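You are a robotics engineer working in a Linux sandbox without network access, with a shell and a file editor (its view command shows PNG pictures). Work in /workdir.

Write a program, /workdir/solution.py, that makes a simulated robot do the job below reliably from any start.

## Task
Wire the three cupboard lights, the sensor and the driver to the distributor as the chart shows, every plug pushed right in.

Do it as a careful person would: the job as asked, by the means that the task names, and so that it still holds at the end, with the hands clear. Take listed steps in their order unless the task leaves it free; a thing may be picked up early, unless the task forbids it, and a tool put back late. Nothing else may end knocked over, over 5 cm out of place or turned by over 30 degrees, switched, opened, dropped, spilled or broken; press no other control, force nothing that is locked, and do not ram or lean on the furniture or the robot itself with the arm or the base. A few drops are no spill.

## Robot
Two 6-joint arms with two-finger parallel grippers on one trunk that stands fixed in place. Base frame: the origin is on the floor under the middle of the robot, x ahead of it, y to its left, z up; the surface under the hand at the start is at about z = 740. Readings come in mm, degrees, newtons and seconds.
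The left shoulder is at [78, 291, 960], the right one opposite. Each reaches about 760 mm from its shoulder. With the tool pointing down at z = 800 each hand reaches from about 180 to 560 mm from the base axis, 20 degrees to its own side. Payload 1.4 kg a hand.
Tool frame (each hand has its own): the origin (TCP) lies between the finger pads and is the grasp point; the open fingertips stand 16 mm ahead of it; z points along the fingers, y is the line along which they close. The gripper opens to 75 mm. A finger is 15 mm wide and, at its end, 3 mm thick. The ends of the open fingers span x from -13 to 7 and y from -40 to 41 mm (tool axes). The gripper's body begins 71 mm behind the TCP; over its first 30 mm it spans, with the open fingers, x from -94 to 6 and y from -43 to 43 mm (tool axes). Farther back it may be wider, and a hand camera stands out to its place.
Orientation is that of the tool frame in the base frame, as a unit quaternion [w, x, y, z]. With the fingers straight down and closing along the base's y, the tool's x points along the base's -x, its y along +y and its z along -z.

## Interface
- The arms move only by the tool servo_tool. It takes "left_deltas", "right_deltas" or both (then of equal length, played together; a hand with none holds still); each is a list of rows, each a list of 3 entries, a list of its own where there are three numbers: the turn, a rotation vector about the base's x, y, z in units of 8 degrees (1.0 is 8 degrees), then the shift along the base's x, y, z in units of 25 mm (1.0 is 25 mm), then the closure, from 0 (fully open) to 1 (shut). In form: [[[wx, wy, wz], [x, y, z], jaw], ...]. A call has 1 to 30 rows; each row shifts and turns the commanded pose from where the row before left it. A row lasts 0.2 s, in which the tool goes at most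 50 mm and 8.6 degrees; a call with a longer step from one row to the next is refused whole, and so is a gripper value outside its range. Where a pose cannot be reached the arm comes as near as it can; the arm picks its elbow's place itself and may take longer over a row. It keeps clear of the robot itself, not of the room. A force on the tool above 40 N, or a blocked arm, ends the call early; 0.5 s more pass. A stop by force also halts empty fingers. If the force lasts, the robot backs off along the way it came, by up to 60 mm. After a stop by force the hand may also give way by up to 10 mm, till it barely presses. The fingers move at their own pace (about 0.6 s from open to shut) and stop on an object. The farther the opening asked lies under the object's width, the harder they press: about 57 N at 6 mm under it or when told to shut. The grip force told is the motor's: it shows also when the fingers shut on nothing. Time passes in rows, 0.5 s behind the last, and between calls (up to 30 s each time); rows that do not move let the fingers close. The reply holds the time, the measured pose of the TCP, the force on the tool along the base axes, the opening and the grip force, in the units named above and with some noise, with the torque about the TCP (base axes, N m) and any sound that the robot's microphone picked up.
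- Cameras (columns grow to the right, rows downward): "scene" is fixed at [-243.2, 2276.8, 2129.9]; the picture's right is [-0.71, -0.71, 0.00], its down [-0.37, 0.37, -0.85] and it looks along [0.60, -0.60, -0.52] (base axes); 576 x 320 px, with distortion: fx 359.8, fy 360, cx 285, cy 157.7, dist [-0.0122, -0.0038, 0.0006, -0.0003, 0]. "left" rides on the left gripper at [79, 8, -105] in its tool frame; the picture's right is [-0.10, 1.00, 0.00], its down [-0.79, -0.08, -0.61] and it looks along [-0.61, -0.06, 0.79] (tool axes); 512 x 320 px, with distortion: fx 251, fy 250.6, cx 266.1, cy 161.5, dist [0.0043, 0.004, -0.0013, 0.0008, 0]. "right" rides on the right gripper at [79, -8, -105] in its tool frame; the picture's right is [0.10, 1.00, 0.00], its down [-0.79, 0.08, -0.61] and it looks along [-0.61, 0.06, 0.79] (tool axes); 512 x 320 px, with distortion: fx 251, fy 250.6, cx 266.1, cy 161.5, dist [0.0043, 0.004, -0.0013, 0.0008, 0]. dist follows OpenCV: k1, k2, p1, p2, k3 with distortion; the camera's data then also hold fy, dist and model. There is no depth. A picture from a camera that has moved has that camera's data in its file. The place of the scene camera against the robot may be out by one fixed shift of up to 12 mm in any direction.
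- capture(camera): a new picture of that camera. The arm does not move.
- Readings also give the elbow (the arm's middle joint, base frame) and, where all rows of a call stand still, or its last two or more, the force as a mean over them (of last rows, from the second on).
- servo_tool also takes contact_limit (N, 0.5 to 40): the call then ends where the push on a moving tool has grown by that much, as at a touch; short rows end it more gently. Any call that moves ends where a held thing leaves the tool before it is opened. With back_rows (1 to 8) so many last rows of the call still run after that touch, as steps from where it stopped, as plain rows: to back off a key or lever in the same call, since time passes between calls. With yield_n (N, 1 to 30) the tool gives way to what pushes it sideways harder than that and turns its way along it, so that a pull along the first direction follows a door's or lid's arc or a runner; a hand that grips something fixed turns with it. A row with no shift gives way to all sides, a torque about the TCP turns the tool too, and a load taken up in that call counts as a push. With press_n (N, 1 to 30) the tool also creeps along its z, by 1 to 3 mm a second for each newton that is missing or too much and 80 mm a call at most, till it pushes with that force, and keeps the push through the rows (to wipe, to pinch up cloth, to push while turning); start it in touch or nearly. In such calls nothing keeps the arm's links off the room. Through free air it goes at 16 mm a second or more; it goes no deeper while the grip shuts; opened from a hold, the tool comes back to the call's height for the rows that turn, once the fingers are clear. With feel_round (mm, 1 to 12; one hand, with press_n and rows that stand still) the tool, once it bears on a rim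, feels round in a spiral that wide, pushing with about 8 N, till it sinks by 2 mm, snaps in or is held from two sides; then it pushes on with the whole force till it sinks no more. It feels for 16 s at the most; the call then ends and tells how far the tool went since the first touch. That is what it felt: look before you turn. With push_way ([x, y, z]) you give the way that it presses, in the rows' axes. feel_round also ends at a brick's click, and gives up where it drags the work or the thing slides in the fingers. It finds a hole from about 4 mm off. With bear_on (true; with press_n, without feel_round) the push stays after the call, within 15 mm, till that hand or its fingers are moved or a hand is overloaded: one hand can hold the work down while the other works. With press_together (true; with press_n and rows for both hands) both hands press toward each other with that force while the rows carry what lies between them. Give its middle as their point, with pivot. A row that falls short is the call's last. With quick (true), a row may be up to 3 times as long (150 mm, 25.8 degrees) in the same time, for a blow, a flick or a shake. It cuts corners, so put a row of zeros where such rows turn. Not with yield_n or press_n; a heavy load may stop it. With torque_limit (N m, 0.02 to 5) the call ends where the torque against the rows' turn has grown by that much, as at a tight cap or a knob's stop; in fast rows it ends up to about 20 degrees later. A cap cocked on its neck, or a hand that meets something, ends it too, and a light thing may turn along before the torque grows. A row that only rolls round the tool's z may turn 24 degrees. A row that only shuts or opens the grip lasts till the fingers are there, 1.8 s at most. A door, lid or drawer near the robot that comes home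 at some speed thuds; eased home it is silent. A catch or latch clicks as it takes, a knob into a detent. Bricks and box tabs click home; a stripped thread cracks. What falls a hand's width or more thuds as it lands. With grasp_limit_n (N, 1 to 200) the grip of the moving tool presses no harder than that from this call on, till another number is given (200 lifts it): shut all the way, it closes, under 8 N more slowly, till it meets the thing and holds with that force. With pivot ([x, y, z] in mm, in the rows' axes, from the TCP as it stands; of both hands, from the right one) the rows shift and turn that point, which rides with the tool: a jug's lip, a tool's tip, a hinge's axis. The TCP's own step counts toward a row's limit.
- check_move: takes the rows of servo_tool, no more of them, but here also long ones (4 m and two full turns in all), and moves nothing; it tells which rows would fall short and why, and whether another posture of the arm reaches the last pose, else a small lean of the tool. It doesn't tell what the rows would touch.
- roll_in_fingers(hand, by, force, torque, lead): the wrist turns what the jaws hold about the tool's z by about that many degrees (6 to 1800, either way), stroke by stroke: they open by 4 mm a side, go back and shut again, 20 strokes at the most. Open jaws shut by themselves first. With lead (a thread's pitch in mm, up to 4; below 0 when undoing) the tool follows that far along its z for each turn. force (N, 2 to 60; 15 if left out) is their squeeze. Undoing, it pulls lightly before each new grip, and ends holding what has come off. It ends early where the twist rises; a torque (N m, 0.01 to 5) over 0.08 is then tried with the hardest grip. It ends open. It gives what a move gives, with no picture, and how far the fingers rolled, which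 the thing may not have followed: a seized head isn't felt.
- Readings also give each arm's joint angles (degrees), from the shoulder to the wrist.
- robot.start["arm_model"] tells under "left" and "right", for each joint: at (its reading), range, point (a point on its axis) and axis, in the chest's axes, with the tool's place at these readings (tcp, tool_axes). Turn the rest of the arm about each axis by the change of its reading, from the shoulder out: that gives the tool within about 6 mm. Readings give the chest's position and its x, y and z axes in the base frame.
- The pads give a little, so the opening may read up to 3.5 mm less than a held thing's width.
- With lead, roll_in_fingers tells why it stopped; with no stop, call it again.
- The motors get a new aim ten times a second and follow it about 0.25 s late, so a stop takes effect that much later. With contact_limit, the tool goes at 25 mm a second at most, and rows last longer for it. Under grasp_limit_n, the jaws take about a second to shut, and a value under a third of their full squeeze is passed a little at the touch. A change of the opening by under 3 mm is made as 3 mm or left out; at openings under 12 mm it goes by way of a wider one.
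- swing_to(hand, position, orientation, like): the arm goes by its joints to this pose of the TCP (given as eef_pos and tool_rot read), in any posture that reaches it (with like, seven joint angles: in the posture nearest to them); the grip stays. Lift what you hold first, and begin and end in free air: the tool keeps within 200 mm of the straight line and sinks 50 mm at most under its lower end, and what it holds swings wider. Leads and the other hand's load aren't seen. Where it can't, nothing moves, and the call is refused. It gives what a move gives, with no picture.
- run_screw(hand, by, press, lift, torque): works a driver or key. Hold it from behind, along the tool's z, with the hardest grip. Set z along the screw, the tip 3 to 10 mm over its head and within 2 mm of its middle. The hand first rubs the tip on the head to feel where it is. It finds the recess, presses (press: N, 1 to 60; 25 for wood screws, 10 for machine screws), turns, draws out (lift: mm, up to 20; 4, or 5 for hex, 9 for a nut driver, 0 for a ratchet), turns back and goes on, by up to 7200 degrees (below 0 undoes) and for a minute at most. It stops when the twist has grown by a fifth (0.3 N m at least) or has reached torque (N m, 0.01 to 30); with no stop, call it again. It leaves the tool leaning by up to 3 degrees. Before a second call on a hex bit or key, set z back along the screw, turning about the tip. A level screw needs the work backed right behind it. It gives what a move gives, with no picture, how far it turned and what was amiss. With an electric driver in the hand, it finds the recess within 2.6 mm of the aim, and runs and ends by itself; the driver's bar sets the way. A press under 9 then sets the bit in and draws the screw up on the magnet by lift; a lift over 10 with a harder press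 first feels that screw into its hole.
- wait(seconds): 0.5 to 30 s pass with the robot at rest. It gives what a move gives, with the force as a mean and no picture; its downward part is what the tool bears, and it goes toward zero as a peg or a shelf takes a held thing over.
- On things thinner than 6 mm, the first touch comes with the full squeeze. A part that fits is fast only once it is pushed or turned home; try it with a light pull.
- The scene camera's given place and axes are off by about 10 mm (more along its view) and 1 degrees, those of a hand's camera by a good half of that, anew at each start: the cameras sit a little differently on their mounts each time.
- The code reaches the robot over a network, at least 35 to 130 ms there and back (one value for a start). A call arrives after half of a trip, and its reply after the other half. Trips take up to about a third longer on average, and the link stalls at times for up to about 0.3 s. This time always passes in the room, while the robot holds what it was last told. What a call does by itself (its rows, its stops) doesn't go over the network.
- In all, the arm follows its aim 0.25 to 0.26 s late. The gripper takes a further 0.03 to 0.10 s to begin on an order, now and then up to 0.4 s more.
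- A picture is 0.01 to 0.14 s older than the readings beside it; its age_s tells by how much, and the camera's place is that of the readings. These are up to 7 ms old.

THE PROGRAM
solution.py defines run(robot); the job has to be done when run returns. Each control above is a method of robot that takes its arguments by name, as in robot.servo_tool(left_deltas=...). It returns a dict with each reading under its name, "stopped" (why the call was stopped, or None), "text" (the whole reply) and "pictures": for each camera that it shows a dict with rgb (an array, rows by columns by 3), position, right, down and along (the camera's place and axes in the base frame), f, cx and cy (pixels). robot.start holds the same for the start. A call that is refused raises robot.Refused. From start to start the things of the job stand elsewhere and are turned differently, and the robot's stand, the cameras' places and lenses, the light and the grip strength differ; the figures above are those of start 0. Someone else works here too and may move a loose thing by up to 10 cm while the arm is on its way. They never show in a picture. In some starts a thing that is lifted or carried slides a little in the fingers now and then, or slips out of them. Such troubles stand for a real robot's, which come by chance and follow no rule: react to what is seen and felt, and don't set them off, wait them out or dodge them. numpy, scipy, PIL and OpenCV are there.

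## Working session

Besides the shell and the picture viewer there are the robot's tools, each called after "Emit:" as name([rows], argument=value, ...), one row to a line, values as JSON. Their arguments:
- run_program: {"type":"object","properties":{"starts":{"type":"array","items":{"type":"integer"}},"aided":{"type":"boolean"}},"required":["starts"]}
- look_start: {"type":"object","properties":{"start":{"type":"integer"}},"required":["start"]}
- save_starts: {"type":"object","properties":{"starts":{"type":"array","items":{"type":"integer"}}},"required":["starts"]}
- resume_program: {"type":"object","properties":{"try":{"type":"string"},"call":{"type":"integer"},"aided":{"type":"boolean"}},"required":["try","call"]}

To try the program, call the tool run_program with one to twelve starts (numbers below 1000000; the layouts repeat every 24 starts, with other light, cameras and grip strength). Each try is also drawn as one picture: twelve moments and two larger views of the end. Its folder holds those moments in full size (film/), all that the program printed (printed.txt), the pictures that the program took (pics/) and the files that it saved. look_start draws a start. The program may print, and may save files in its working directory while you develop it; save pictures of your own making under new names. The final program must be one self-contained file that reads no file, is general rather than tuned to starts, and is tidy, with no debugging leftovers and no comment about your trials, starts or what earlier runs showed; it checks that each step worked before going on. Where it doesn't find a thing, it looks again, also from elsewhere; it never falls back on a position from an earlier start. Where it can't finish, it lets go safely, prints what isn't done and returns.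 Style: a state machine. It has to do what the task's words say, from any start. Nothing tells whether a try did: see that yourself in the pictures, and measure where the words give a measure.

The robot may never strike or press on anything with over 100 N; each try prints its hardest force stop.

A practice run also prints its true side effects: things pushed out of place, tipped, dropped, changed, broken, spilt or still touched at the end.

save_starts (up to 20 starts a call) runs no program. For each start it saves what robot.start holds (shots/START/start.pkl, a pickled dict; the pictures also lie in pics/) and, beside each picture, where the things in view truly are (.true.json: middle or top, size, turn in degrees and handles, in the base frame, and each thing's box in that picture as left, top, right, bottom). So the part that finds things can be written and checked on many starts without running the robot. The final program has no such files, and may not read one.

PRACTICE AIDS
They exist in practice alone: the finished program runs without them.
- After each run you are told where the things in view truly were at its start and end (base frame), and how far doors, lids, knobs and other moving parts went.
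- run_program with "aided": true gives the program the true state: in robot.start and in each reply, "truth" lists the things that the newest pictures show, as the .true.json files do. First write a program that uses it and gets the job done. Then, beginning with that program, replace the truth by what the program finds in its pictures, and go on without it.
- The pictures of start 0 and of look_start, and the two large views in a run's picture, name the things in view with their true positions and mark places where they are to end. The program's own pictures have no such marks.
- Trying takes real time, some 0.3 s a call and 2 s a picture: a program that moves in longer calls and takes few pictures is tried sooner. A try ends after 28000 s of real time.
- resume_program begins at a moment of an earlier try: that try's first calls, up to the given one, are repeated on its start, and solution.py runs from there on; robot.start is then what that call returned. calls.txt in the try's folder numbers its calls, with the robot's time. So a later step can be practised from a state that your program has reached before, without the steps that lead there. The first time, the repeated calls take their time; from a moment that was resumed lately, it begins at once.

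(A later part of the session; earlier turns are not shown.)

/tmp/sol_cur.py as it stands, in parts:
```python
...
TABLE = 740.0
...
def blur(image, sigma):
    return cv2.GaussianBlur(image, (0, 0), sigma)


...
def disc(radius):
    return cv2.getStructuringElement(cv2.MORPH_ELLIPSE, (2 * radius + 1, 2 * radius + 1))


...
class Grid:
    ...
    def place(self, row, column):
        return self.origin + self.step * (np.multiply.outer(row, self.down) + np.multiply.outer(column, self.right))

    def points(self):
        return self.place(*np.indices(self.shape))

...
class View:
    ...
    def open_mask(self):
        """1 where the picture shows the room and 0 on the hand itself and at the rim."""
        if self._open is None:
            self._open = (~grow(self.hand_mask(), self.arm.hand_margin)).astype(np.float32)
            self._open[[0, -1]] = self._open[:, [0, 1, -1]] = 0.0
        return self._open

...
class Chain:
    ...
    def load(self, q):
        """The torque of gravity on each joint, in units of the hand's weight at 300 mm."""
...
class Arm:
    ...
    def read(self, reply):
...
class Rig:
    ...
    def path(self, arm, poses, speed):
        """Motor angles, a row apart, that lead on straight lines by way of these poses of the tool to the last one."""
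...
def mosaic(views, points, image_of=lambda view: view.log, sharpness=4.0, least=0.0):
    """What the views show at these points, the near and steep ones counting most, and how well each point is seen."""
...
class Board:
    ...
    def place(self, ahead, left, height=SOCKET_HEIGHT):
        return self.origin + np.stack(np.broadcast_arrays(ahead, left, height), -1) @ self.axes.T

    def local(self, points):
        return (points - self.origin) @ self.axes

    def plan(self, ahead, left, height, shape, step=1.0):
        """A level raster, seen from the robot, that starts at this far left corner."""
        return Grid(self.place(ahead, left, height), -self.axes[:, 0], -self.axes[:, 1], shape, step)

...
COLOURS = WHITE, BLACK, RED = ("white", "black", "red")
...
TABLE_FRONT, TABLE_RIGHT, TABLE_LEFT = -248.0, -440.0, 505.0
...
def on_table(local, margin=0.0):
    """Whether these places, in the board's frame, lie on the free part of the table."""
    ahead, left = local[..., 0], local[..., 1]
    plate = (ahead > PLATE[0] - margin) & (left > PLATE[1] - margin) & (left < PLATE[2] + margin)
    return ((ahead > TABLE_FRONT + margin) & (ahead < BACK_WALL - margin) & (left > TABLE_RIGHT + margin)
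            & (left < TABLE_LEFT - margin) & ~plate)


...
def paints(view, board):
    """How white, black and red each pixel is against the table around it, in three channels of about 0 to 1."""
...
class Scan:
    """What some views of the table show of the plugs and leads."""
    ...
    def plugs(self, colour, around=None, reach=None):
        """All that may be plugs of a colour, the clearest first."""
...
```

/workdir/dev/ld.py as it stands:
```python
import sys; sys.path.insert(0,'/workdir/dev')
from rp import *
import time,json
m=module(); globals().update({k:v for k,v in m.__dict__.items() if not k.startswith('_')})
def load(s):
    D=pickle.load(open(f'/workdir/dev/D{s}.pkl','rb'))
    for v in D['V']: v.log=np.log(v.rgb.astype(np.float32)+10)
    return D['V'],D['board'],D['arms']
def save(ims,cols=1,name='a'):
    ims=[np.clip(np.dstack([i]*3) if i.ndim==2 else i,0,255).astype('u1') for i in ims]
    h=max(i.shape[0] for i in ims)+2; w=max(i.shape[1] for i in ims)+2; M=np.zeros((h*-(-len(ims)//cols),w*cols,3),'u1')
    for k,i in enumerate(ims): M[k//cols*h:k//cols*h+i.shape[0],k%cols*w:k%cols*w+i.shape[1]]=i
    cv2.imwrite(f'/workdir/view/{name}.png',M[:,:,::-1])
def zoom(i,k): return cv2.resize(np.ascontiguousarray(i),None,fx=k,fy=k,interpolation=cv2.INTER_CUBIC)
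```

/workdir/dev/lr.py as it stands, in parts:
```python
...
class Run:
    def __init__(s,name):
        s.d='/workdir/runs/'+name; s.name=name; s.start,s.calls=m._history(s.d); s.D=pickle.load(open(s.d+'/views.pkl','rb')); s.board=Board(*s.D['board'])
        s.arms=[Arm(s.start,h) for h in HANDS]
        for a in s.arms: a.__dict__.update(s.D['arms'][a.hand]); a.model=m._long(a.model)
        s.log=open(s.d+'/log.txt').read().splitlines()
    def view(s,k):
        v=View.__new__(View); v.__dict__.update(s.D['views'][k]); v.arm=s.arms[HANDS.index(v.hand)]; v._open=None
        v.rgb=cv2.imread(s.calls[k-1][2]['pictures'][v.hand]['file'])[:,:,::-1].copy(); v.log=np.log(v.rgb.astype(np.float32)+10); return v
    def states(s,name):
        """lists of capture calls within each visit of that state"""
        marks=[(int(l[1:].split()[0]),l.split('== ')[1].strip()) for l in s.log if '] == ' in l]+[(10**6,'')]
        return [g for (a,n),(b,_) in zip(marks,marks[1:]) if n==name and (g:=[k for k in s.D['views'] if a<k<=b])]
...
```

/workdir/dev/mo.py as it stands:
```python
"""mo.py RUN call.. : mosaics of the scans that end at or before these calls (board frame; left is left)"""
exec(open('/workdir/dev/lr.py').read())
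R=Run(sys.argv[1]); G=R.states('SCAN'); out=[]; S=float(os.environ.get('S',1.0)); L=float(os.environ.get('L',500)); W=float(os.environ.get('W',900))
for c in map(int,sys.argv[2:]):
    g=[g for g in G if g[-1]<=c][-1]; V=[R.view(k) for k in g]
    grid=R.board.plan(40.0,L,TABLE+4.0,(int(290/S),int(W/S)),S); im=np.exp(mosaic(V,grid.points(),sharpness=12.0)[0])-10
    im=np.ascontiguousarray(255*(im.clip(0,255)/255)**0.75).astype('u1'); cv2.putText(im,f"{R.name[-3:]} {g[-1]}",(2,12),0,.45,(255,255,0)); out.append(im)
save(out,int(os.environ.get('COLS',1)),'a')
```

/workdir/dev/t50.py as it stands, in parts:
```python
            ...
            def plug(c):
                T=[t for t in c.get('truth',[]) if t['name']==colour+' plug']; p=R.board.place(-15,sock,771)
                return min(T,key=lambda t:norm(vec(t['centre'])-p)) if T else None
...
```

View /workdir/view/a.png

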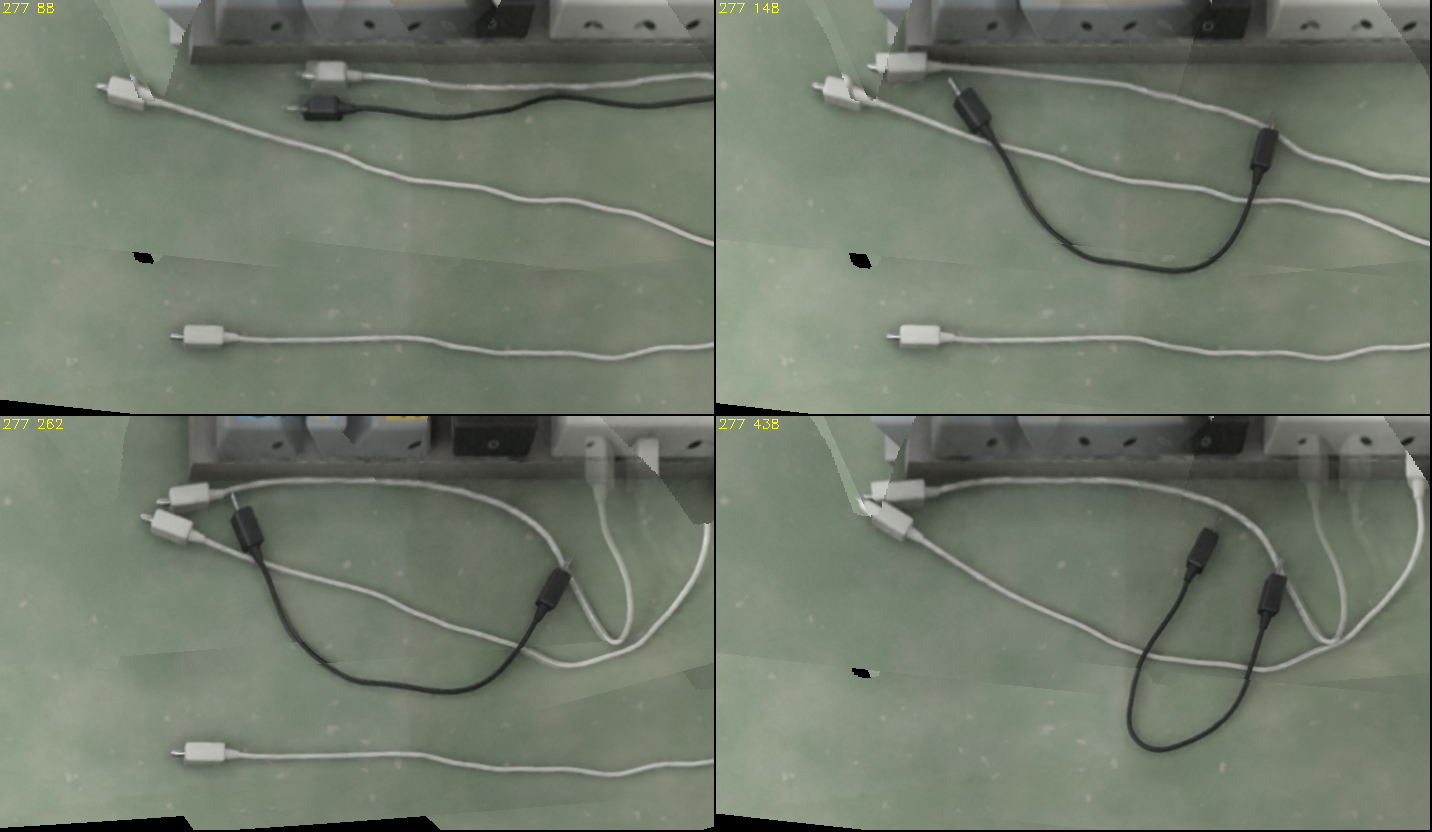

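```bash
cd /workdir; cat > dev/t64.py <<'E'
exec(open('/workdir/dev/lr.py').read())
R=Run(sys.argv[1]); G=R.states('SCAN'); out=[]
for c in map(int,sys.argv[2:]):
    g=[g for g in G if g[-1]<=c][-1]; S=Scan([R.view(k) for k in g],R.board); self=S; colour=WHITE
    grid = self.board.plan(60, TABLE_LEFT, TABLE + 11.0, (215, 630), 1.5)
    picture, quality = self.picture(grid)
    inside = on_table(self.board.local(grid.points()), -4.0) & (quality > 0.2)
    paint = np.clip(picture[..., COLOURS.index(colour)], 0, 1) * inside
    solid = blur(cv2.morphologyEx(paint, cv2.MORPH_OPEN, disc(2)), 4.0)
    peaks = np.argwhere((solid == cv2.dilate(solid, disc(5))) & (solid > 0.12))
    print(c,[(R.board.local(grid.place(*p))[:2].round().tolist(),round(float(solid[tuple(p)]),2)) for p in peaks])
    t=time.time(); print([(R.board.local(p.centre)[:2].round().tolist(),round(p.heading),round(float(p.fit),2)) for p in S.plugs(WHITE)],time.time()-t)
    out+=[zoom(paint[20:100,60:160]*255,4),zoom(solid[20:100,60:160]*400,4)]
save(out,4)
E
python3 dev/t64.py 053_start277 245 262 438 457
```

```text
245 [([60.0, 352.0], 0.69), ([60.0, -287.0], 0.51), ([35.0, -282.0], 0.26), ([-7.0, 58.0], 0.3), ([-9.0, 39.0], 0.31), ([-9.0, -9.0], 0.36), ([-9.0, -35.0], 0.39), ([-36.0, 363.0], 0.74), ([-122.0, 45.0], 0.16), ([-196.0, 339.0], 0.62), ([-206.0, -134.0], 0.62)]
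[([-197.0, 339.0], 88, 1.99), ([-206.0, -135.0], -93, 1.95), ([-40.0, 361.0], 68, 1.64), ([-11.0, -31.0], 19, 0.66), ([-12.0, 41.0], 10, 0.64), ([-12.0, 58.0], -168, 0.47), ([-116.0, 38.0], -54, 0.32)] 0.5082376003265381
262 [([60.0, -287.0], 0.27), ([54.0, 357.0], 0.22), ([-8.0, 57.0], 0.32), ([-9.0, 39.0], 0.29), ([-21.0, 354.0], 0.65), ([-36.0, 361.0], 0.73), ([-196.0, 339.0], 0.61), ([-206.0, -134.0], 0.61)]
[([-207.0, -136.0], -94, 1.98), ([-197.0, 338.0], 88, 1.96), ([-40.0, 361.0], 70, 1.65), ([-20.0, 349.0], 96, 1.52), ([-6.0, 37.0], -92, 0.55), ([-14.0, 57.0], -157, 0.5)] 0.3743877410888672
438 [([60.0, 354.0], 0.69), ([60.0, -287.0], 0.5), ([35.0, -282.0], 0.26), ([-8.0, 57.0], 0.3), ([-9.0, 39.0], 0.32), ([-9.0, -12.0], 0.43), ([-9.0, -32.0], 0.48), ([-9.0, -218.0], 0.4), ([-9.0, -242.0], 0.6), ([-31.0, 360.0], 0.77), ([-84.0, 280.0], 0.12), ([-120.0, 51.0], 0.16)]
[([-36.0, 358.0], 59, 1.54), ([-7.0, -243.0], 93, 0.96), ([-11.0, -34.0], 165, 0.7), ([-12.0, 38.0], 171, 0.64), ([-12.0, 58.0], -168, 0.48), ([-119.0, 53.0], 92, 0.24), ([-87.0, 280.0], -122, 0.12)] 0.5342128276824951
457 [([60.0, 357.0], 0.24), ([60.0, -286.0], 0.28), ([-8.0, 57.0], 0.33), ([-8.0, -20.0], 0.12), ([-7.0, -48.0], 0.51), ([-9.0, 37.0], 0.28), ([-31.0, 358.0], 0.78), ([-118.0, 46.0], 0.21)]
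[([-36.0, 357.0], 59, 1.53), ([-13.0, -50.0], -165, 0.79), ([-12.0, 39.0], 9, 0.62), ([-13.0, 57.0], -164, 0.5), ([-117.0, 40.0], 143, 0.34), ([-14.0, -32.0], -165, 0.23)] 0.40018630027770996
```

View /workdir/view/a.png

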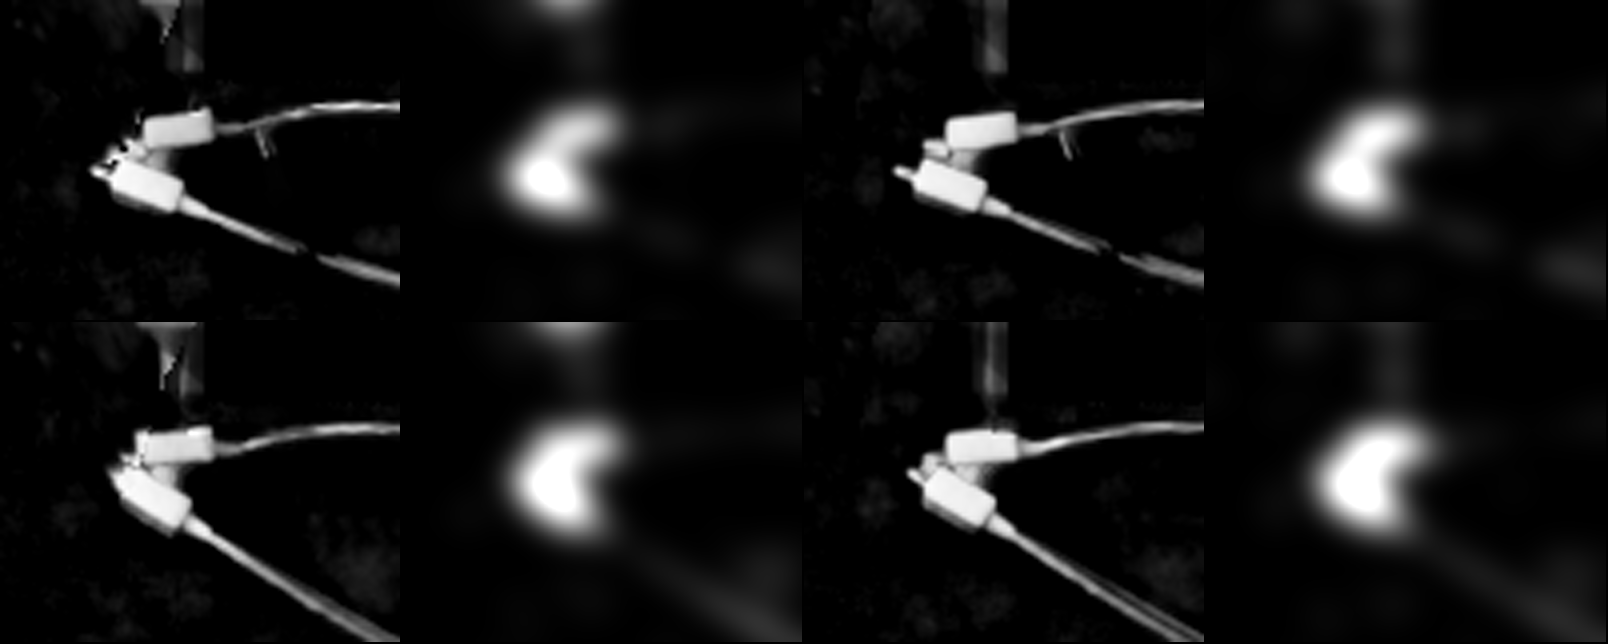

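```bash
cd /workdir; cat > dev/fin.py <<'E'
"""fin.py PATTERN.. : left part of the last scan of each run"""
exec(open('/workdir/dev/lr.py').read())
import glob
out=[]; S=float(os.environ.get('S',1.25))
for d in sorted(sum((glob.glob('/workdir/runs/'+p) for p in sys.argv[1:]),[])):
    try:
        R=Run(os.path.basename(d)); g=R.states('SCAN')[-1]; V=[R.view(k) for k in g]
    except Exception as e: print(d,e); continue
    grid=R.board.plan(20.0,370.0,TABLE+6.0,(int(260/S),int(470/S)),S); im=np.exp(mosaic(V,grid.points(),sharpness=12.0)[0])-10
    im=np.ascontiguousarray(255*(im.clip(0,255)/255)**0.75).astype('u1'); cv2.putText(im,f"{R.name[-3:]} {g[-1]}",(2,im.shape[0]-4),0,.45,(255,255,0)); out.append(im)
save(out,int(os.environ.get('COLS',4)),os.environ.get('OUT','a'))
E
python3 dev/fin.py '032_*' '033_*'; OUT=b python3 dev/fin.py '040_*' '041_*' '053_*'
```

```text
/workdir/runs/053_start263 list index out of range
```

View /workdir/view/a.png

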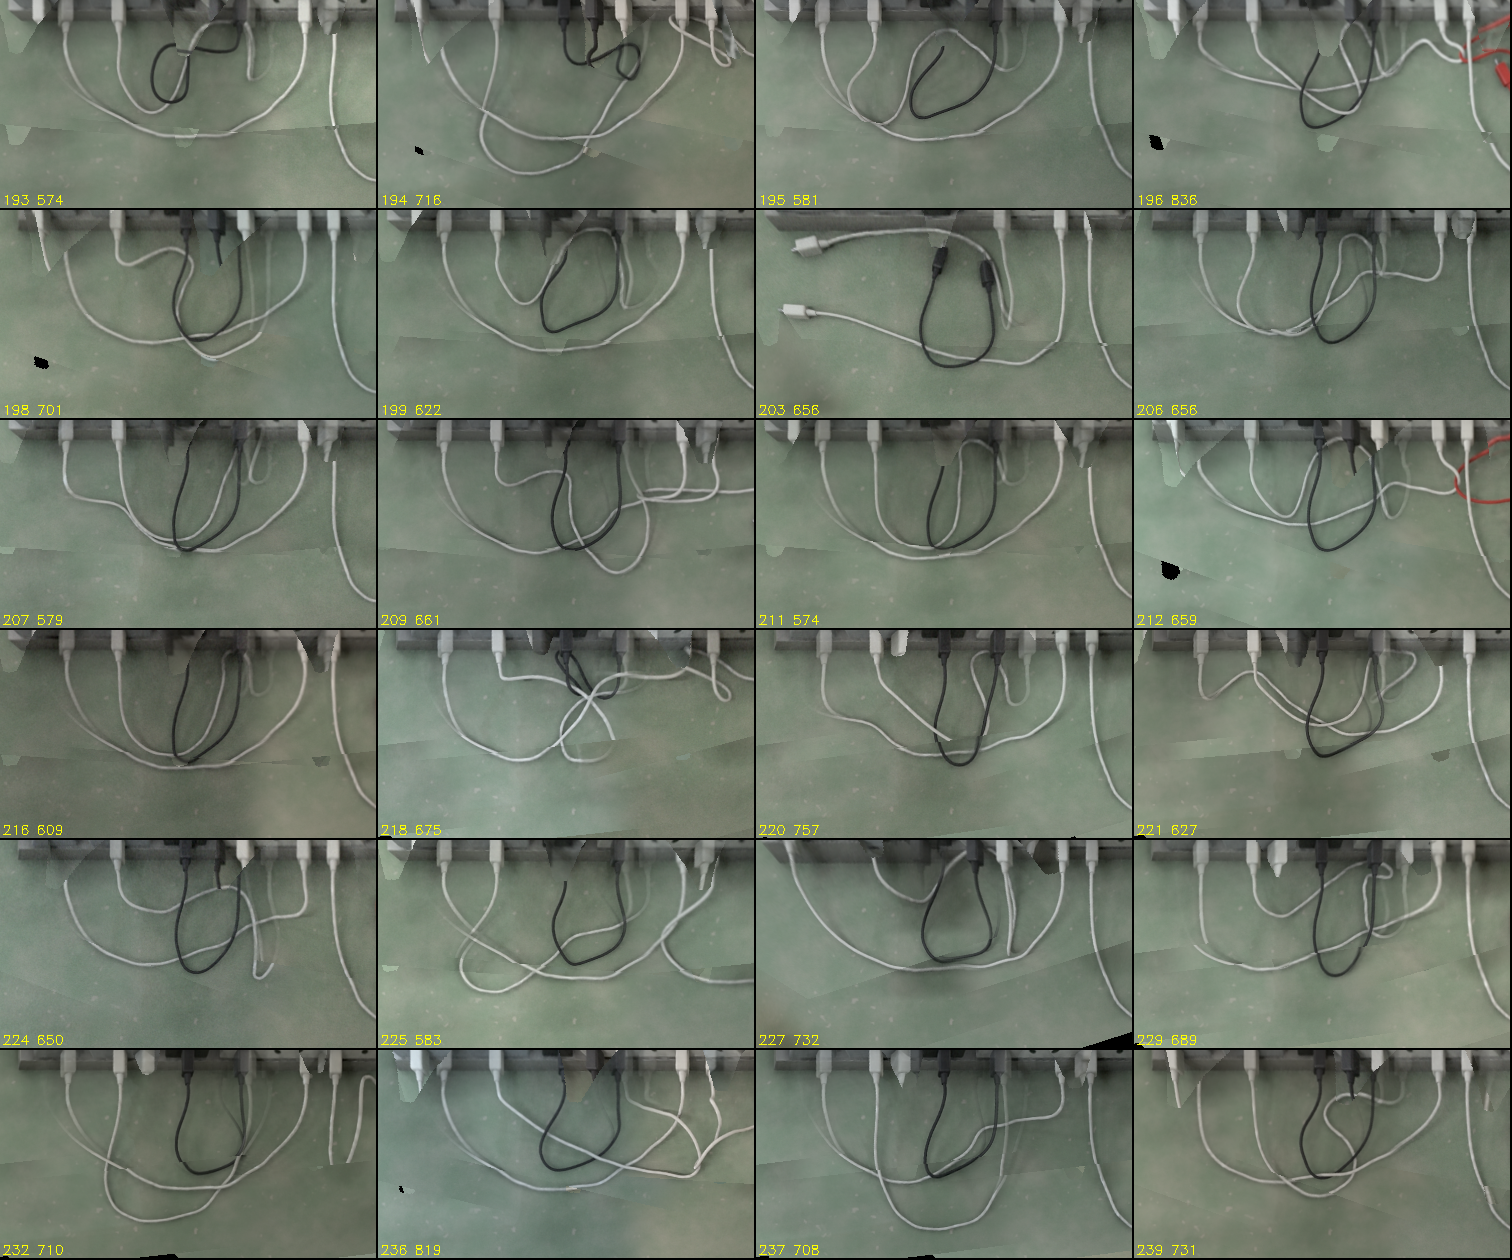

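View /workdir/view/b.png

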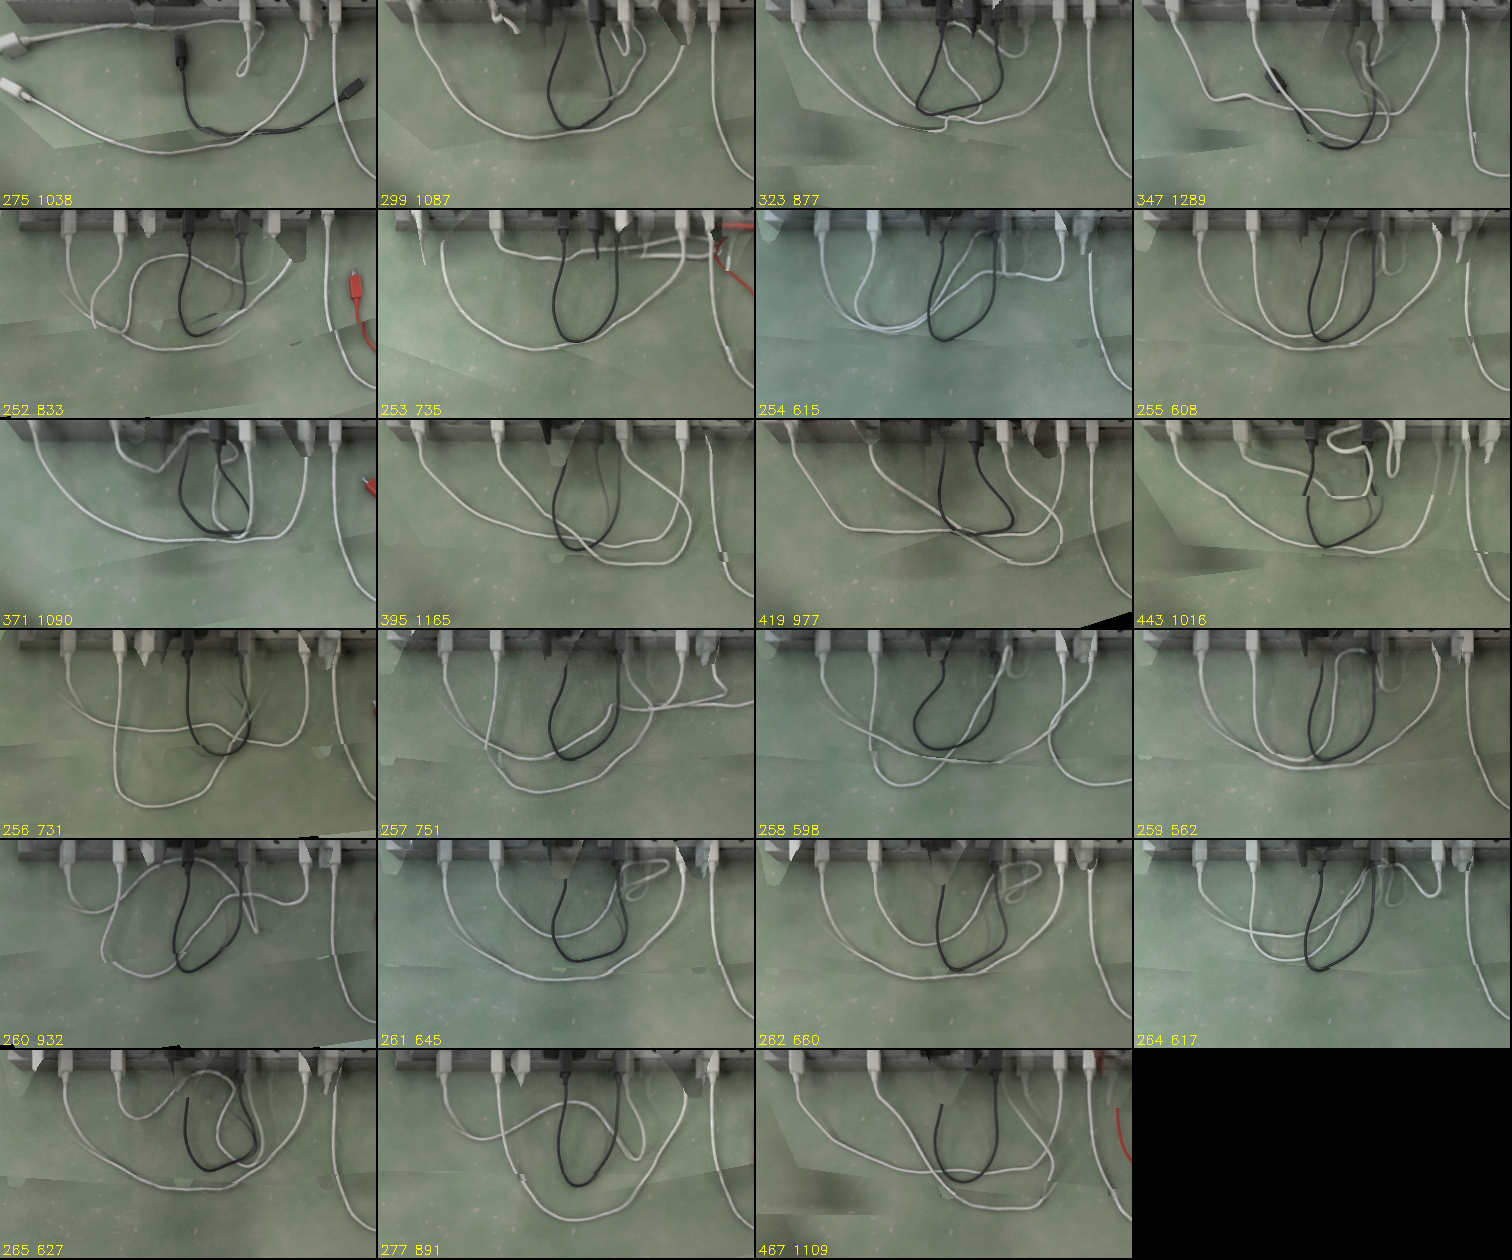

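```bash
cd /workdir; grep -E "scan white|plan white|TROUBLE" runs/053_start260/log.txt | cut -c1-230 | head -50; L=420 W=620 S=0.85 COLS=2 python3 dev/mo.py 053_start260 330 480 600 700 800 932
```

```text
[88 121s] scan white 6 [([-133.0, 302.0], 101, 1.9, 0.9), ([-77.0, -129.0], -88, 1.8, 1.5), ([-147.0, 410.0], 88, 1.8, 1.2), ([-151.0, -64.0], -90, 1.8, 1.5), ([-17.0, 337.0], 84, 1.6, 0.8), ([-14.0, -153.0], -76, 1.3, 0.8)]
[127 188s] scan white 6 [([-134.0, 302.0], 101, 1.9, 0.9), ([-147.0, 410.0], 88, 1.9, 1.2), ([-77.0, -130.0], -89, 1.8, 1.5), ([-152.0, -64.0], -89, 1.8, 1.5), ([-18.0, 338.0], 78, 1.8, 1.0), ([-14.0, -154.0], -74, 1.3, 0.8)]
[127 188s] plan white [ -77. -130.] -89 to 48.0 left cost 0.3 z [ 0.44  0.   -0.9 ]  PICK along -3 roll 0 goal None
[131 199s] plan white [ -76. -128.] -89 to 48.0 left cost 0.3 z [ 0.44  0.   -0.9 ]  PICK along -3 roll 0 goal None
[173 270s] scan white 5 [([-134.0, 303.0], 100, 1.9, 0.7), ([-147.0, 410.0], 86, 1.9, 1.0), ([-34.0, 350.0], 70, 1.8, 1.1), ([-150.0, -65.0], -90, 1.8, 1.5), ([-14.0, -154.0], -74, 1.4, 0.8)]
[173 270s] plan white [ -14. -154.] -74 to -16.0 right cost 5.9 z [-0.17  0.02 -0.98] rev TUG along -65 roll 0.0 goal ([-84.0, -33.0], -74)
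[201 320s] scan white 5 [([-76.0, -72.0], -90, 1.9, 1.6), ([-45.0, 361.0], 78, 1.8, 1.4), ([-148.0, 411.0], 86, 1.8, 0.9), ([-152.0, -63.0], -90, 1.7, 1.5), ([-141.0, 374.0], -90, 1.7, 0.4)]
[218 342s] scan white 5 [([-77.0, -72.0], -92, 1.9, 1.6), ([-45.0, 362.0], 78, 1.9, 1.2), ([-152.0, -65.0], -90, 1.9, 1.5), ([-147.0, 411.0], 88, 1.8, 1.1), ([-140.0, 373.0], -92, 1.7, 0.1), ([-159.0, 231.0], 88, 0.8, 0.0)]
[235 364s] scan white 5 [([-151.0, -64.0], -92, 1.9, 1.2), ([-147.0, 411.0], 88, 1.8, 1.1), ([-141.0, 373.0], -90, 1.8, 0.2), ([-76.0, -72.0], -92, 1.8, 1.8), ([-45.0, 361.0], 78, 1.8, 1.1)]
[235 364s] plan white [-76. -72.] -92 to -16.0 left cost 0.2 z [ 0.44  0.   -0.9 ]  PICK along -3 roll 0 goal None
[237 370s] plan white [-76. -72.] -90 to -16.0 left cost 0.2 z [ 0.44  0.   -0.9 ]  PICK along -3 roll 0 goal None
[289 451s] scan white 4 [([-46.0, 363.0], 82, 1.9, 1.3), ([-147.0, 411.0], 88, 1.8, 1.0), ([-151.0, -64.0], -90, 1.8, 1.5), ([-142.0, 370.0], -91, 1.7, 0.4), ([-154.0, 297.0], 84, 0.8, 0.1)]
[306 473s] scan white 4 [([-151.0, -64.0], -90, 2.0, 1.5), ([-46.0, 363.0], 80, 1.9, 1.1), ([-147.0, 411.0], 88, 1.8, 1.0), ([-143.0, 370.0], -92, 1.7, 0.1)]
[323 495s] scan white 4 [([-151.0, -64.0], -90, 1.9, 1.2), ([-147.0, 411.0], 86, 1.8, 0.9), ([-142.0, 369.0], -91, 1.8, 0.1), ([-45.0, 362.0], 80, 1.8, 1.1)]
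[323 495s] plan white [-147.  411.] 86 to -48.0 left cost 0.3 z [ 0.44  0.   -0.9 ]  PICK along -3 roll 0 goal None
[326 502s] plan white [-146.  410.] 86 to -48.0 left cost 0.3 z [ 0.44  0.   -0.9 ]  PICK along -3 roll 0 goal None
[377 593s] scan white 3 [([-46.0, 363.0], 80, 1.9, 1.3), ([-136.0, -154.0], -10, 1.8, 1.4), ([-139.0, 370.0], 86, 1.8, 1.0)]
[394 615s] scan white 3 [([-136.0, -154.0], -10, 2.0, 1.1), ([-46.0, 362.0], 82, 1.9, 1.2), ([-139.0, 369.0], 86, 1.8, 1.2)]
[411 636s] scan white 3 [([-139.0, 370.0], 86, 2.1, 1.1), ([-45.0, 363.0], 80, 1.8, 1.1), ([-136.0, -153.0], -10, 1.7, 1.1)]
[442 692s] scan white 3 [([-140.0, 369.0], 88, 2.0, 0.7), ([-46.0, 363.0], 80, 1.8, 1.1), ([-136.0, -153.0], -11, 1.5, 0.9)]
[442 692s] plan white [-136. -153.] -11 to -223.0 right cost 0.3 z [ 0.44  0.   -0.9 ]  PICK along -3 roll 0 goal None
[446 701s] plan white [-136. -153.] -10 to -223.0 right cost 0.3 z [ 0.44  0.   -0.9 ]  PICK along -3 roll 0 goal None
[475 748s] TROUBLE GAUGE it hangs askew in the fingers
[498 781s] scan white 3 [([-46.0, 362.0], 82, 1.9, 1.1), ([-140.0, 369.0], 84, 1.8, 1.2), ([-107.0, -209.0], 0, 1.7, 1.0)]
[498 781s] plan white [-107. -209.] 0 to -223.0 right cost 0.3 z [ 0.44  0.   -0.9 ]  PICK along -3 roll 0 goal None
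[502 790s] plan white [-107. -209.] 0 to -223.0 right cost 0.3 z [ 0.44  0.   -0.9 ]  PICK along -3 roll 0 goal None
[532 834s] TROUBLE INSERT the plug does not go home
[555 866s] scan white 3 [([-139.0, 369.0], 84, 1.9, 0.9), ([-46.0, 363.0], 80, 1.8, 1.2), ([-71.0, -240.0], 0, 1.8, 0.8)]
[555 866s] plan white [ -71. -240.] 0 to -223.0 right cost 0.2 z [ 0.44  0.   -0.9 ]  PICK along -3 roll 0 goal None
[559 875s] plan white [ -70. -240.] 2 to -223.0 right cost 0.2 z [ 0.44  0.   -0.9 ]  PICK along -3 roll 0 goal None
[622 970s] scan white 2 [([-140.0, 369.0], 88, 2.0, 0.7), ([-46.0, 363.0], 80, 1.8, 1.1)]
[639 993s] scan white 2 [([-46.0, 362.0], 82, 1.9, 1.1), ([-139.0, 369.0], 86, 1.8, 1.2)]
[656 1014s] scan white 2 [([-140.0, 369.0], 84, 1.8, 0.8), ([-47.0, 362.0], 80, 1.8, 1.2), ([-7.0, -243.0], -90, 1.0, 0.3)]
[686 1066s] scan white 2 [([-48.0, 367.0], 99, 1.9, 1.2), ([-139.0, 370.0], 83, 1.9, 1.0), ([-8.0, -242.0], 98, 0.9, 0.1)]
[686 1066s] plan white [-139.  370.] 83 to 213.0 left cost 0.3 z [ 0.44  0.   -0.9 ]  PICK along -3 roll 0 goal None
[689 1075s] plan white [-138.  369.] 84 to 213.0 left cost 0.3 z [ 0.44  0.   -0.9 ]  PICK along -3 roll 0 goal None
[731 1145s] scan white 1 [([-49.0, 368.0], 100, 1.8, 1.0)]
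[731 1145s] plan white [-49. 368.] 100 to 297.0 left cost 0.3 z [ 0.44  0.   -0.9 ]  PICK along -3 roll 0 goal None
[734 1154s] plan white [-46. 368.] 99 to 297.0 left cost 0.3 z [ 0.44  0.   -0.9 ]  PICK along -3 roll 0 goal None
[776 1218s] scan white 0 []
[823 1291s] scan white 0 []
[895 1409s] scan white 0 []
[909 1437s] TROUBLE GAUGE it hangs askew in the fingers
[932 1469s] scan white 0 []
```

View /workdir/view/a.png

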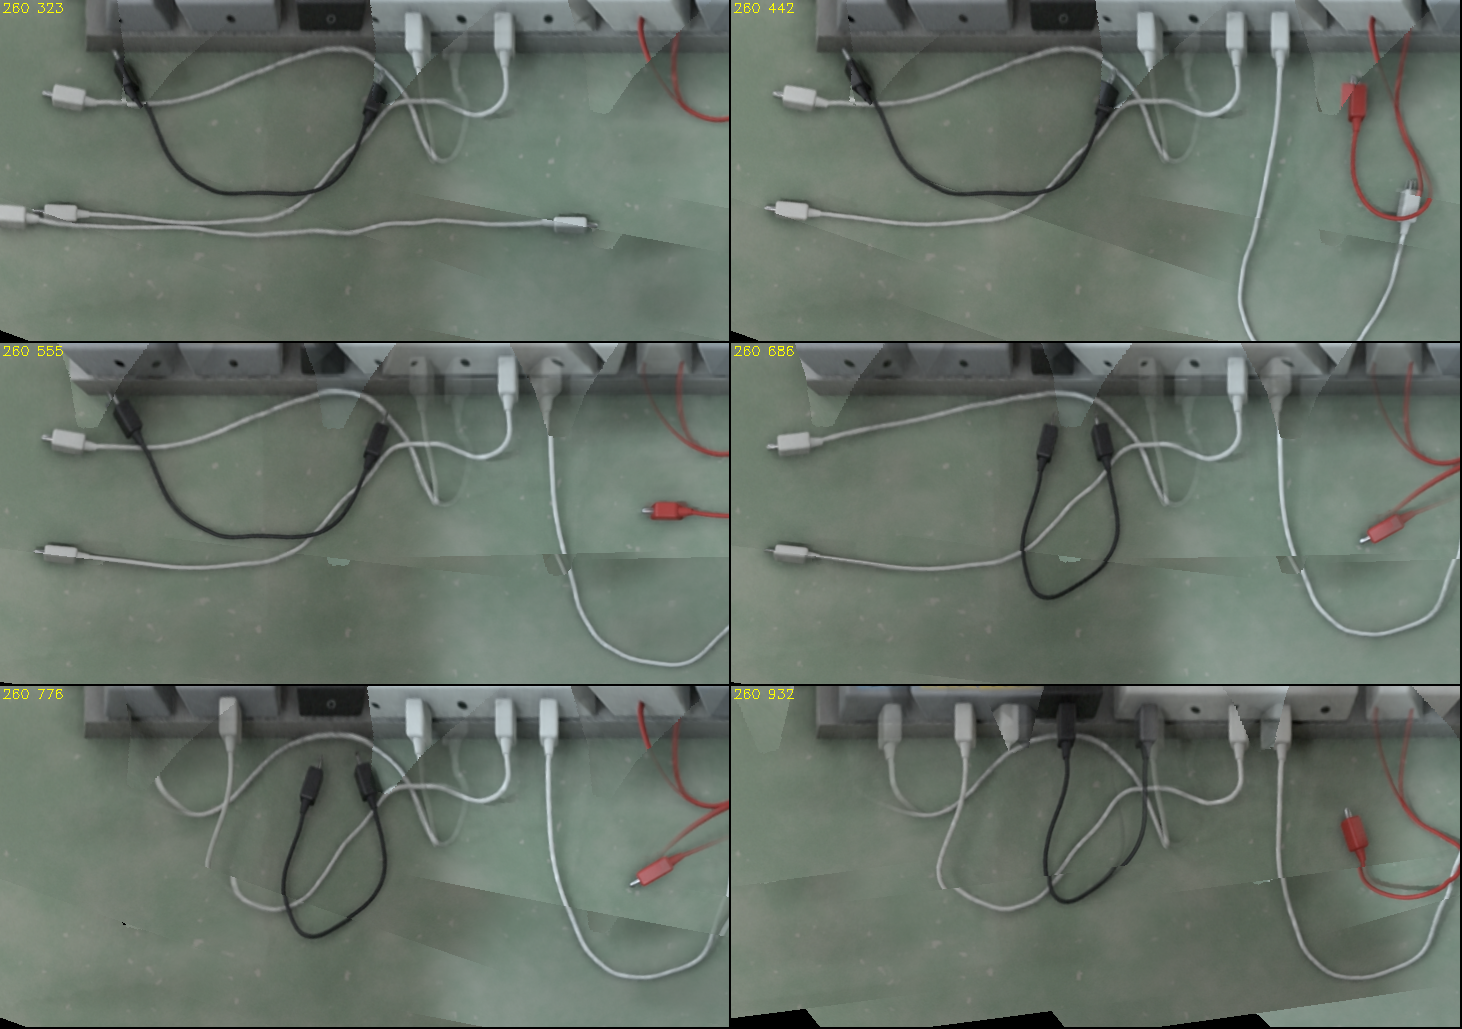

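```bash
cd /workdir
sed -n 95,213p src/a_geometry.py; grep -E "margin" runs/053_start260/log.txt | head -12
```

```text
def disc(radius):
    return cv2.getStructuringElement(cv2.MORPH_ELLIPSE, (2 * radius + 1, 2 * radius + 1))


def grow(mask, radius):
    return cv2.dilate(mask.astype(np.uint8), disc(radius)) > 0


def shrink(mask, radius):
    return cv2.erode(mask.astype(np.uint8), disc(radius)) > 0


def lookup(image, u, v):
    """Bilinear samples of an image at any number of places."""
    shape, count = np.shape(u), np.size(u)
    padded = np.zeros((2, -(-count // 1024) * 1024), np.float32)
    padded[0, :count], padded[1, :count] = np.ravel(u), np.ravel(v)
    values = cv2.remap(image, *padded.reshape(2, -1, 1024), cv2.INTER_LINEAR, borderMode=cv2.BORDER_REPLICATE)
    return values.reshape((-1,) + image.shape[2:])[:count].reshape(shape + image.shape[2:])


class Grid:
    """A raster on a plane: cell [row, column] lies at origin + step * (row * down + column * right)."""

    def __init__(self, origin, down, right, shape, step=1.0):
        self.origin, self.down, self.right = vec(origin), vec(down), vec(right)
        self.shape, self.step = shape, step

    def place(self, row, column):
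        return self.origin + self.step * (np.multiply.outer(row, self.down) + np.multiply.outer(column, self.right))

    def points(self):
        return self.place(*np.indices(self.shape))

    def cell(self, points):
        offset = (points - self.origin) / self.step
        return offset @ self.down, offset @ self.right


# The finger as (z, front x, thickness) in the tool frame, from its end to the gripper's body.
FINGER = ((16.0, -5.5, 2.5), (-12.0, -31.0, 7.5), (-36.0, -53.0, 16.0), (-52.0, -80.0, 22.0), (-62.0, -94.0, 22.0))
FINGER_BACK = 6.5
FINGERTIP = np.array([FINGER_BACK, 0.0, FINGER[0][0]])


def finger_slices(gap):
    """The corners of the convex pieces of both fingers and of the gripper's body, in the tool frame."""
    pieces = [np.array([(x, side * (gap / 2 + y), z) for z, front, thick in pair
                        for x in (front, FINGER_BACK) for y in (0.0, thick)])
              for side in (-1, 1) for pair in zip(FINGER, FINGER[1:])]
    half = max(45.0, gap / 2 + 22.0)
    return pieces + [np.array(list(itertools.product((-94.0, 7.0), (-half, half), (-57.0, -80.0))))]


class View:
    """A picture of a hand's camera with the arm's posture and the best estimate of where the camera was."""

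    def __init__(self, picture, arm):
        self.arm, self.gap, self.posture = arm, arm.gap, arm.posture()
        self.rgb = np.ascontiguousarray(picture["rgb"])
        self.log = np.log(self.rgb.astype(np.float32) + 10.0)
        self.lens = np.array([[picture["f"], 0, picture["cx"]], [0, picture.get("fy", picture["f"]), picture["cy"]],
                              [0, 0, 1.0]])
        self.dist = vec(picture.get("dist", np.zeros(5)))
        self.slack = np.zeros(6)
        self.update()

    def update(self):
        """Places the tool and the camera by the arm's model and this picture's own correction."""
        tcp, axes = self.arm.true_pose(self.posture)
        eye, lens_axes = self.arm.camera()
        spin = turn(self.slack[3:])
        self.tool = spin @ axes
        self.eye, self.axes = tcp + axes @ eye + self.slack[:3], self.tool @ lens_axes
        self.tcp = self.eye - self.tool @ eye
        self._open = None

    def project(self, points):
        local = (points - self.eye) @ self.axes
        depth = np.maximum(local[..., 2], 1.0)
        x, y = np.clip(local[..., 0] / depth, -3, 3), np.clip(local[..., 1] / depth, -3, 3)
        k1, k2, p1, p2, k3 = self.dist
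        r2 = np.minimum(x * x + y * y, 2.0)
        radial = 1 + r2 * (k1 + r2 * (k2 + r2 * k3))
        u = self.lens[0, 0] * (x * radial + 2 * p1 * x * y + p2 * (r2 + 2 * x * x)) + self.lens[0, 2]
        v = self.lens[1, 1] * (y * radial + p1 * (r2 + 2 * y * y) + 2 * p2 * x * y) + self.lens[1, 2]
        return np.where(local[..., 2] > 1.0, u, -1e3), v

    def undistort(self, pixels):
        return cv2.undistortPoints(np.reshape(pixels, (-1, 1, 2)).astype(float), self.lens, self.dist).reshape(-1, 2)

    def on_plane(self, pixels, point, normal=UP):
        """Where the rays through these pixels meet a plane."""
        flat = self.undistort(pixels)
        rays = np.c_[flat, np.ones(len(flat))] @ self.axes.T
        return self.eye + rays * (((point - self.eye) @ normal) / (rays @ normal))[:, None]

    def hand_mask(self):
        mask = np.zeros(self.rgb.shape[:2], np.uint8)
        for piece in finger_slices(self.gap):
            corners = np.column_stack(self.project(self.tcp + piece @ self.tool.T))
            cv2.fillConvexPoly(mask, cv2.convexHull(np.round(corners * 8).astype(np.int32)), 1, shift=3)
        return mask

    def open_mask(self):
        """1 where the picture shows the room and 0 on the hand itself and at the rim."""
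        if self._open is None:
            self._open = (~grow(self.hand_mask(), self.arm.hand_margin)).astype(np.float32)
            self._open[[0, -1]] = self._open[:, [0, 1, -1]] = 0.0
        return self._open

    def sample(self, points, image=None):
        """The colours (logarithmic, unless another image is given) at these points and whether they are in view."""
        u, v = self.project(points)
        return lookup(self.log if image is None else image, u, v), lookup(self.open_mask(), u, v) > 0.99


def greenness(log_rgb):
    return log_rgb[..., 1] - 0.5 * (log_rgb[..., 0] + log_rgb[..., 2])
[88 121s] margin 44.30178807159682 [38. 52. 52. 52. 24. 52. 52. 23. 52. 23. 52. 52. 52. 52. 52.]
[127 188s] margin 69.32216577223201 [43. 61. 61. 61. 19. 61. 61. 16. 61. 18. 61. 61. 61. 61. 61.]
[173 270s] margin 74.15497704784198 [43. 66. 66. 66. 18. 61. 61. 16. 61. 14. 66. 66. 66. 66. 66.]
[201 320s] margin 24.090912226864518 [43. 68. 68. 68. 44. 61. 61. 16. 61. 13. 68. 68. 68. 68. 42.]
[218 342s] margin 1.0710553680308124 [43. 69. 69. 69. 57. 61. 61. 16. 61. 10. 69. 69. 69. 69. 29.]
[235 364s] margin 11.831232115534789 [43. 69. 69. 69. 64. 61. 61. 16. 61.  8. 69. 69. 69. 69. 25.]
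[289 451s] margin 11.831232115534789 [43. 70. 70. 69. 64. 61. 61. 16. 61. 10. 70. 69. 70. 69. 25.]
[306 473s] margin 11.831232115534789 [43. 70. 70. 69. 64. 61. 61. 16. 61.  9. 70. 69. 70. 69. 25.]
[323 495s] margin 11.831232115534789 [43. 70. 70. 69. 64. 61. 61. 16. 61.  8. 70. 69. 70. 69. 25.]
[377 593s] margin 11.831232115534789 [43. 70. 70. 69. 64. 61. 61. 16. 61.  8. 70. 69. 70. 69. 25.]
[394 615s] margin 11.831232115534789 [43. 70. 70. 69. 64. 61. 61. 16. 61.  8. 70. 69. 70. 69. 25.]
[411 636s] margin 11.831232115534789 [43. 70. 70. 69. 64. 61. 61. 16. 61.  8. 70. 69. 70. 69. 25.]
```

```bash
cd /workdir; grep -n "class View" -A62 src/*.py | cut -d- -f3- | head -90
```

```text
src/a_geometry.py:149:class View:
    """A picture of a hand's camera with the arm's posture and the best estimate of where the camera was."""

    def __init__(self, picture, arm):
        self.arm, self.gap, self.posture = arm, arm.gap, arm.posture()
        self.rgb = np.ascontiguousarray(picture["rgb"])
        self.log = np.log(self.rgb.astype(np.float32) + 10.0)
        self.lens = np.array([[picture["f"], 0, picture["cx"]], [0, picture.get("fy", picture["f"]), picture["cy"]],
                              [0, 0, 1.0]])
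        self.dist = vec(picture.get("dist", np.zeros(5)))
        self.slack = np.zeros(6)
        self.update()

    def update(self):
        """Places the tool and the camera by the arm's model and this picture's own correction."""
        tcp, axes = self.arm.true_pose(self.posture)
        eye, lens_axes = self.arm.camera()
        spin = turn(self.slack[3:])
        self.tool = spin @ axes
        self.eye, self.axes = tcp + axes @ eye + self.slack[:3], self.tool @ lens_axes
        self.tcp = self.eye - self.tool @ eye
        self._open = None

    def project(self, points):
        local = (points - self.eye) @ self.axes
        depth = np.maximum(local[..., 2], 1.0)
        x, y = np.clip(local[..., 0] / depth, -3, 3), np.clip(local[..., 1] / depth, -3, 3)
        k1, k2, p1, p2, k3 = self.dist
        r2 = np.minimum(x * x + y * y, 2.0)
        radial = 1 + r2 * (k1 + r2 * (k2 + r2 * k3))
        u = self.lens[0, 0] * (x * radial + 2 * p1 * x * y + p2 * (r2 + 2 * x * x)) + self.lens[0, 2]
        v = self.lens[1, 1] * (y * radial + p1 * (r2 + 2 * y * y) + 2 * p2 * x * y) + self.lens[1, 2]
        return np.where(local[..., 2] > 1.0, u, -1e3), v

    def undistort(self, pixels):
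        return cv2.undistortPoints(np.reshape(pixels, (-1, 1, 2)).astype(float), self.lens, self.dist).reshape(-1, 2)

    def on_plane(self, pixels, point, normal=UP):
        """Where the rays through these pixels meet a plane."""
        flat = self.undistort(pixels)
        rays = np.c_[flat, np.ones(len(flat))] @ self.axes.T
        return self.eye + rays * (((point - self.eye) @ normal) / (rays @ normal))[:, None]

    def hand_mask(self):
        mask = np.zeros(self.rgb.shape[:2], np.uint8)
        for piece in finger_slices(self.gap):
            corners = np.column_stack(self.project(self.tcp + piece @ self.tool.T))
            cv2.fillConvexPoly(mask, cv2.convexHull(np.round(corners * 8).astype(np.int32)), 1, shift=3)
        return mask

    def open_mask(self):
        """1 where the picture shows the room and 0 on the hand itself and at the rim."""
        if self._open is None:
            self._open = (~grow(self.hand_mask(), self.arm.hand_margin)).astype(np.float32)
            self._open[[0, -1]] = self._open[:, [0, 1, -1]] = 0.0
        return self._open

    def sample(self, points, image=None):
        """The colours (logarithmic, unless another image is given) at these points and whether they are in view."""
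        u, v = self.project(points)
        return lookup(self.log if image is None else image, u, v), lookup(self.open_mask(), u, v) > 0.99
```

```bash
cd /workdir; mkdir -p dev/cache; cat > dev/t65.py <<'E'
"""caches the white paints and the ends of each scan"""
exec(open('/workdir/dev/lr.py').read())
import glob
for d in sorted(sum((glob.glob('/workdir/runs/'+p) for p in sys.argv[1:]),[])):
    name=os.path.basename(d)
    try: R=Run(name); G=R.states('SCAN'); snaps=pickle.load(open(d+'/snaps.pkl','rb'))
    except Exception as e: print(name,e); continue
    out=[]; done=False
    import io
    class Dummy:
        def __init__(s,*a,**k): pass
    class U(pickle.Unpickler):
        def persistent_load(s,p): return m.__dict__[p[1]] if p[0]=='class' else None
    for g in G:
        sn=next((x for x in snaps if x[0]==g[-1] and x[1]=='CHOOSE'),None)
        if not sn: continue
        J=U(io.BytesIO(sn[2]['job'])).load(); W=J['wiring']
        loose=[e for e in W.ends[:6] if e.socket is None]
        if not loose and done and g is not G[-1]: continue
        done=not loose
        S=Scan([R.view(k) for k in g],R.board)
        V=[]
        for v in S.views:
            V.append(dict(eye=v.eye,axes=v.axes,lens=v.lens,dist=v.dist,mask=np.packbits(v.open_mask()>0),paint=cv2.imencode('.png',np.uint8(np.clip(S.paints[v]*200+25,0,255)))[1]))
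        out.append(dict(call=g[-1],views=V,ends=[(e.socket,e.in_sight,e.plug and (e.plug.centre,e.plug.axes,e.plug.fit,e.plug.surety)) for e in W.ends[:6]],misfit=W.misfit,circuits=W.circuits))
    pickle.dump(((R.board.origin,R.board.heading),out),open(f'/workdir/dev/cache/{name}.pkl','wb')); print(name,len(out),flush=True)
E
(python3 dev/t65.py '053_*' '041_*' '040_*' > /tmp/c1.txt 2>&1 & python3 dev/t65.py '032_*' '033_*' > /tmp/c2.txt 2>&1; wait); cat /tmp/c1.txt /tmp/c2.txt | tr '\n' ';'; du -sh dev/cache
```

```text
040_start275 44;040_start299 24;040_start323 18;040_start347 29;041_start252 11;041_start253 14;041_start254 11;041_start255 11;041_start371 15;041_start395 38;041_start419 19;041_start443 13;053_start256 13;053_start257 11;053_start258 12;053_start259 11;053_start260 22;053_start261 13;053_start262 12;053_start263 0;053_start264 12;053_start265 11;053_start277 26;053_start467 29;032_start193 11;032_start194 15;032_start195 11;032_start196 11;032_start198 15;032_start199 12;032_start203 22;032_start206 11;032_start207 11;032_start209 11;032_start211 11;032_start212 13;033_start216 11;033_start218 12;033_start220 12;033_start221 12;033_start224 11;033_start225 11;033_start227 14;033_start229 15;033_start232 16;033_start236 13;033_start237 14;033_start239 15;887M	dev/cache
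```

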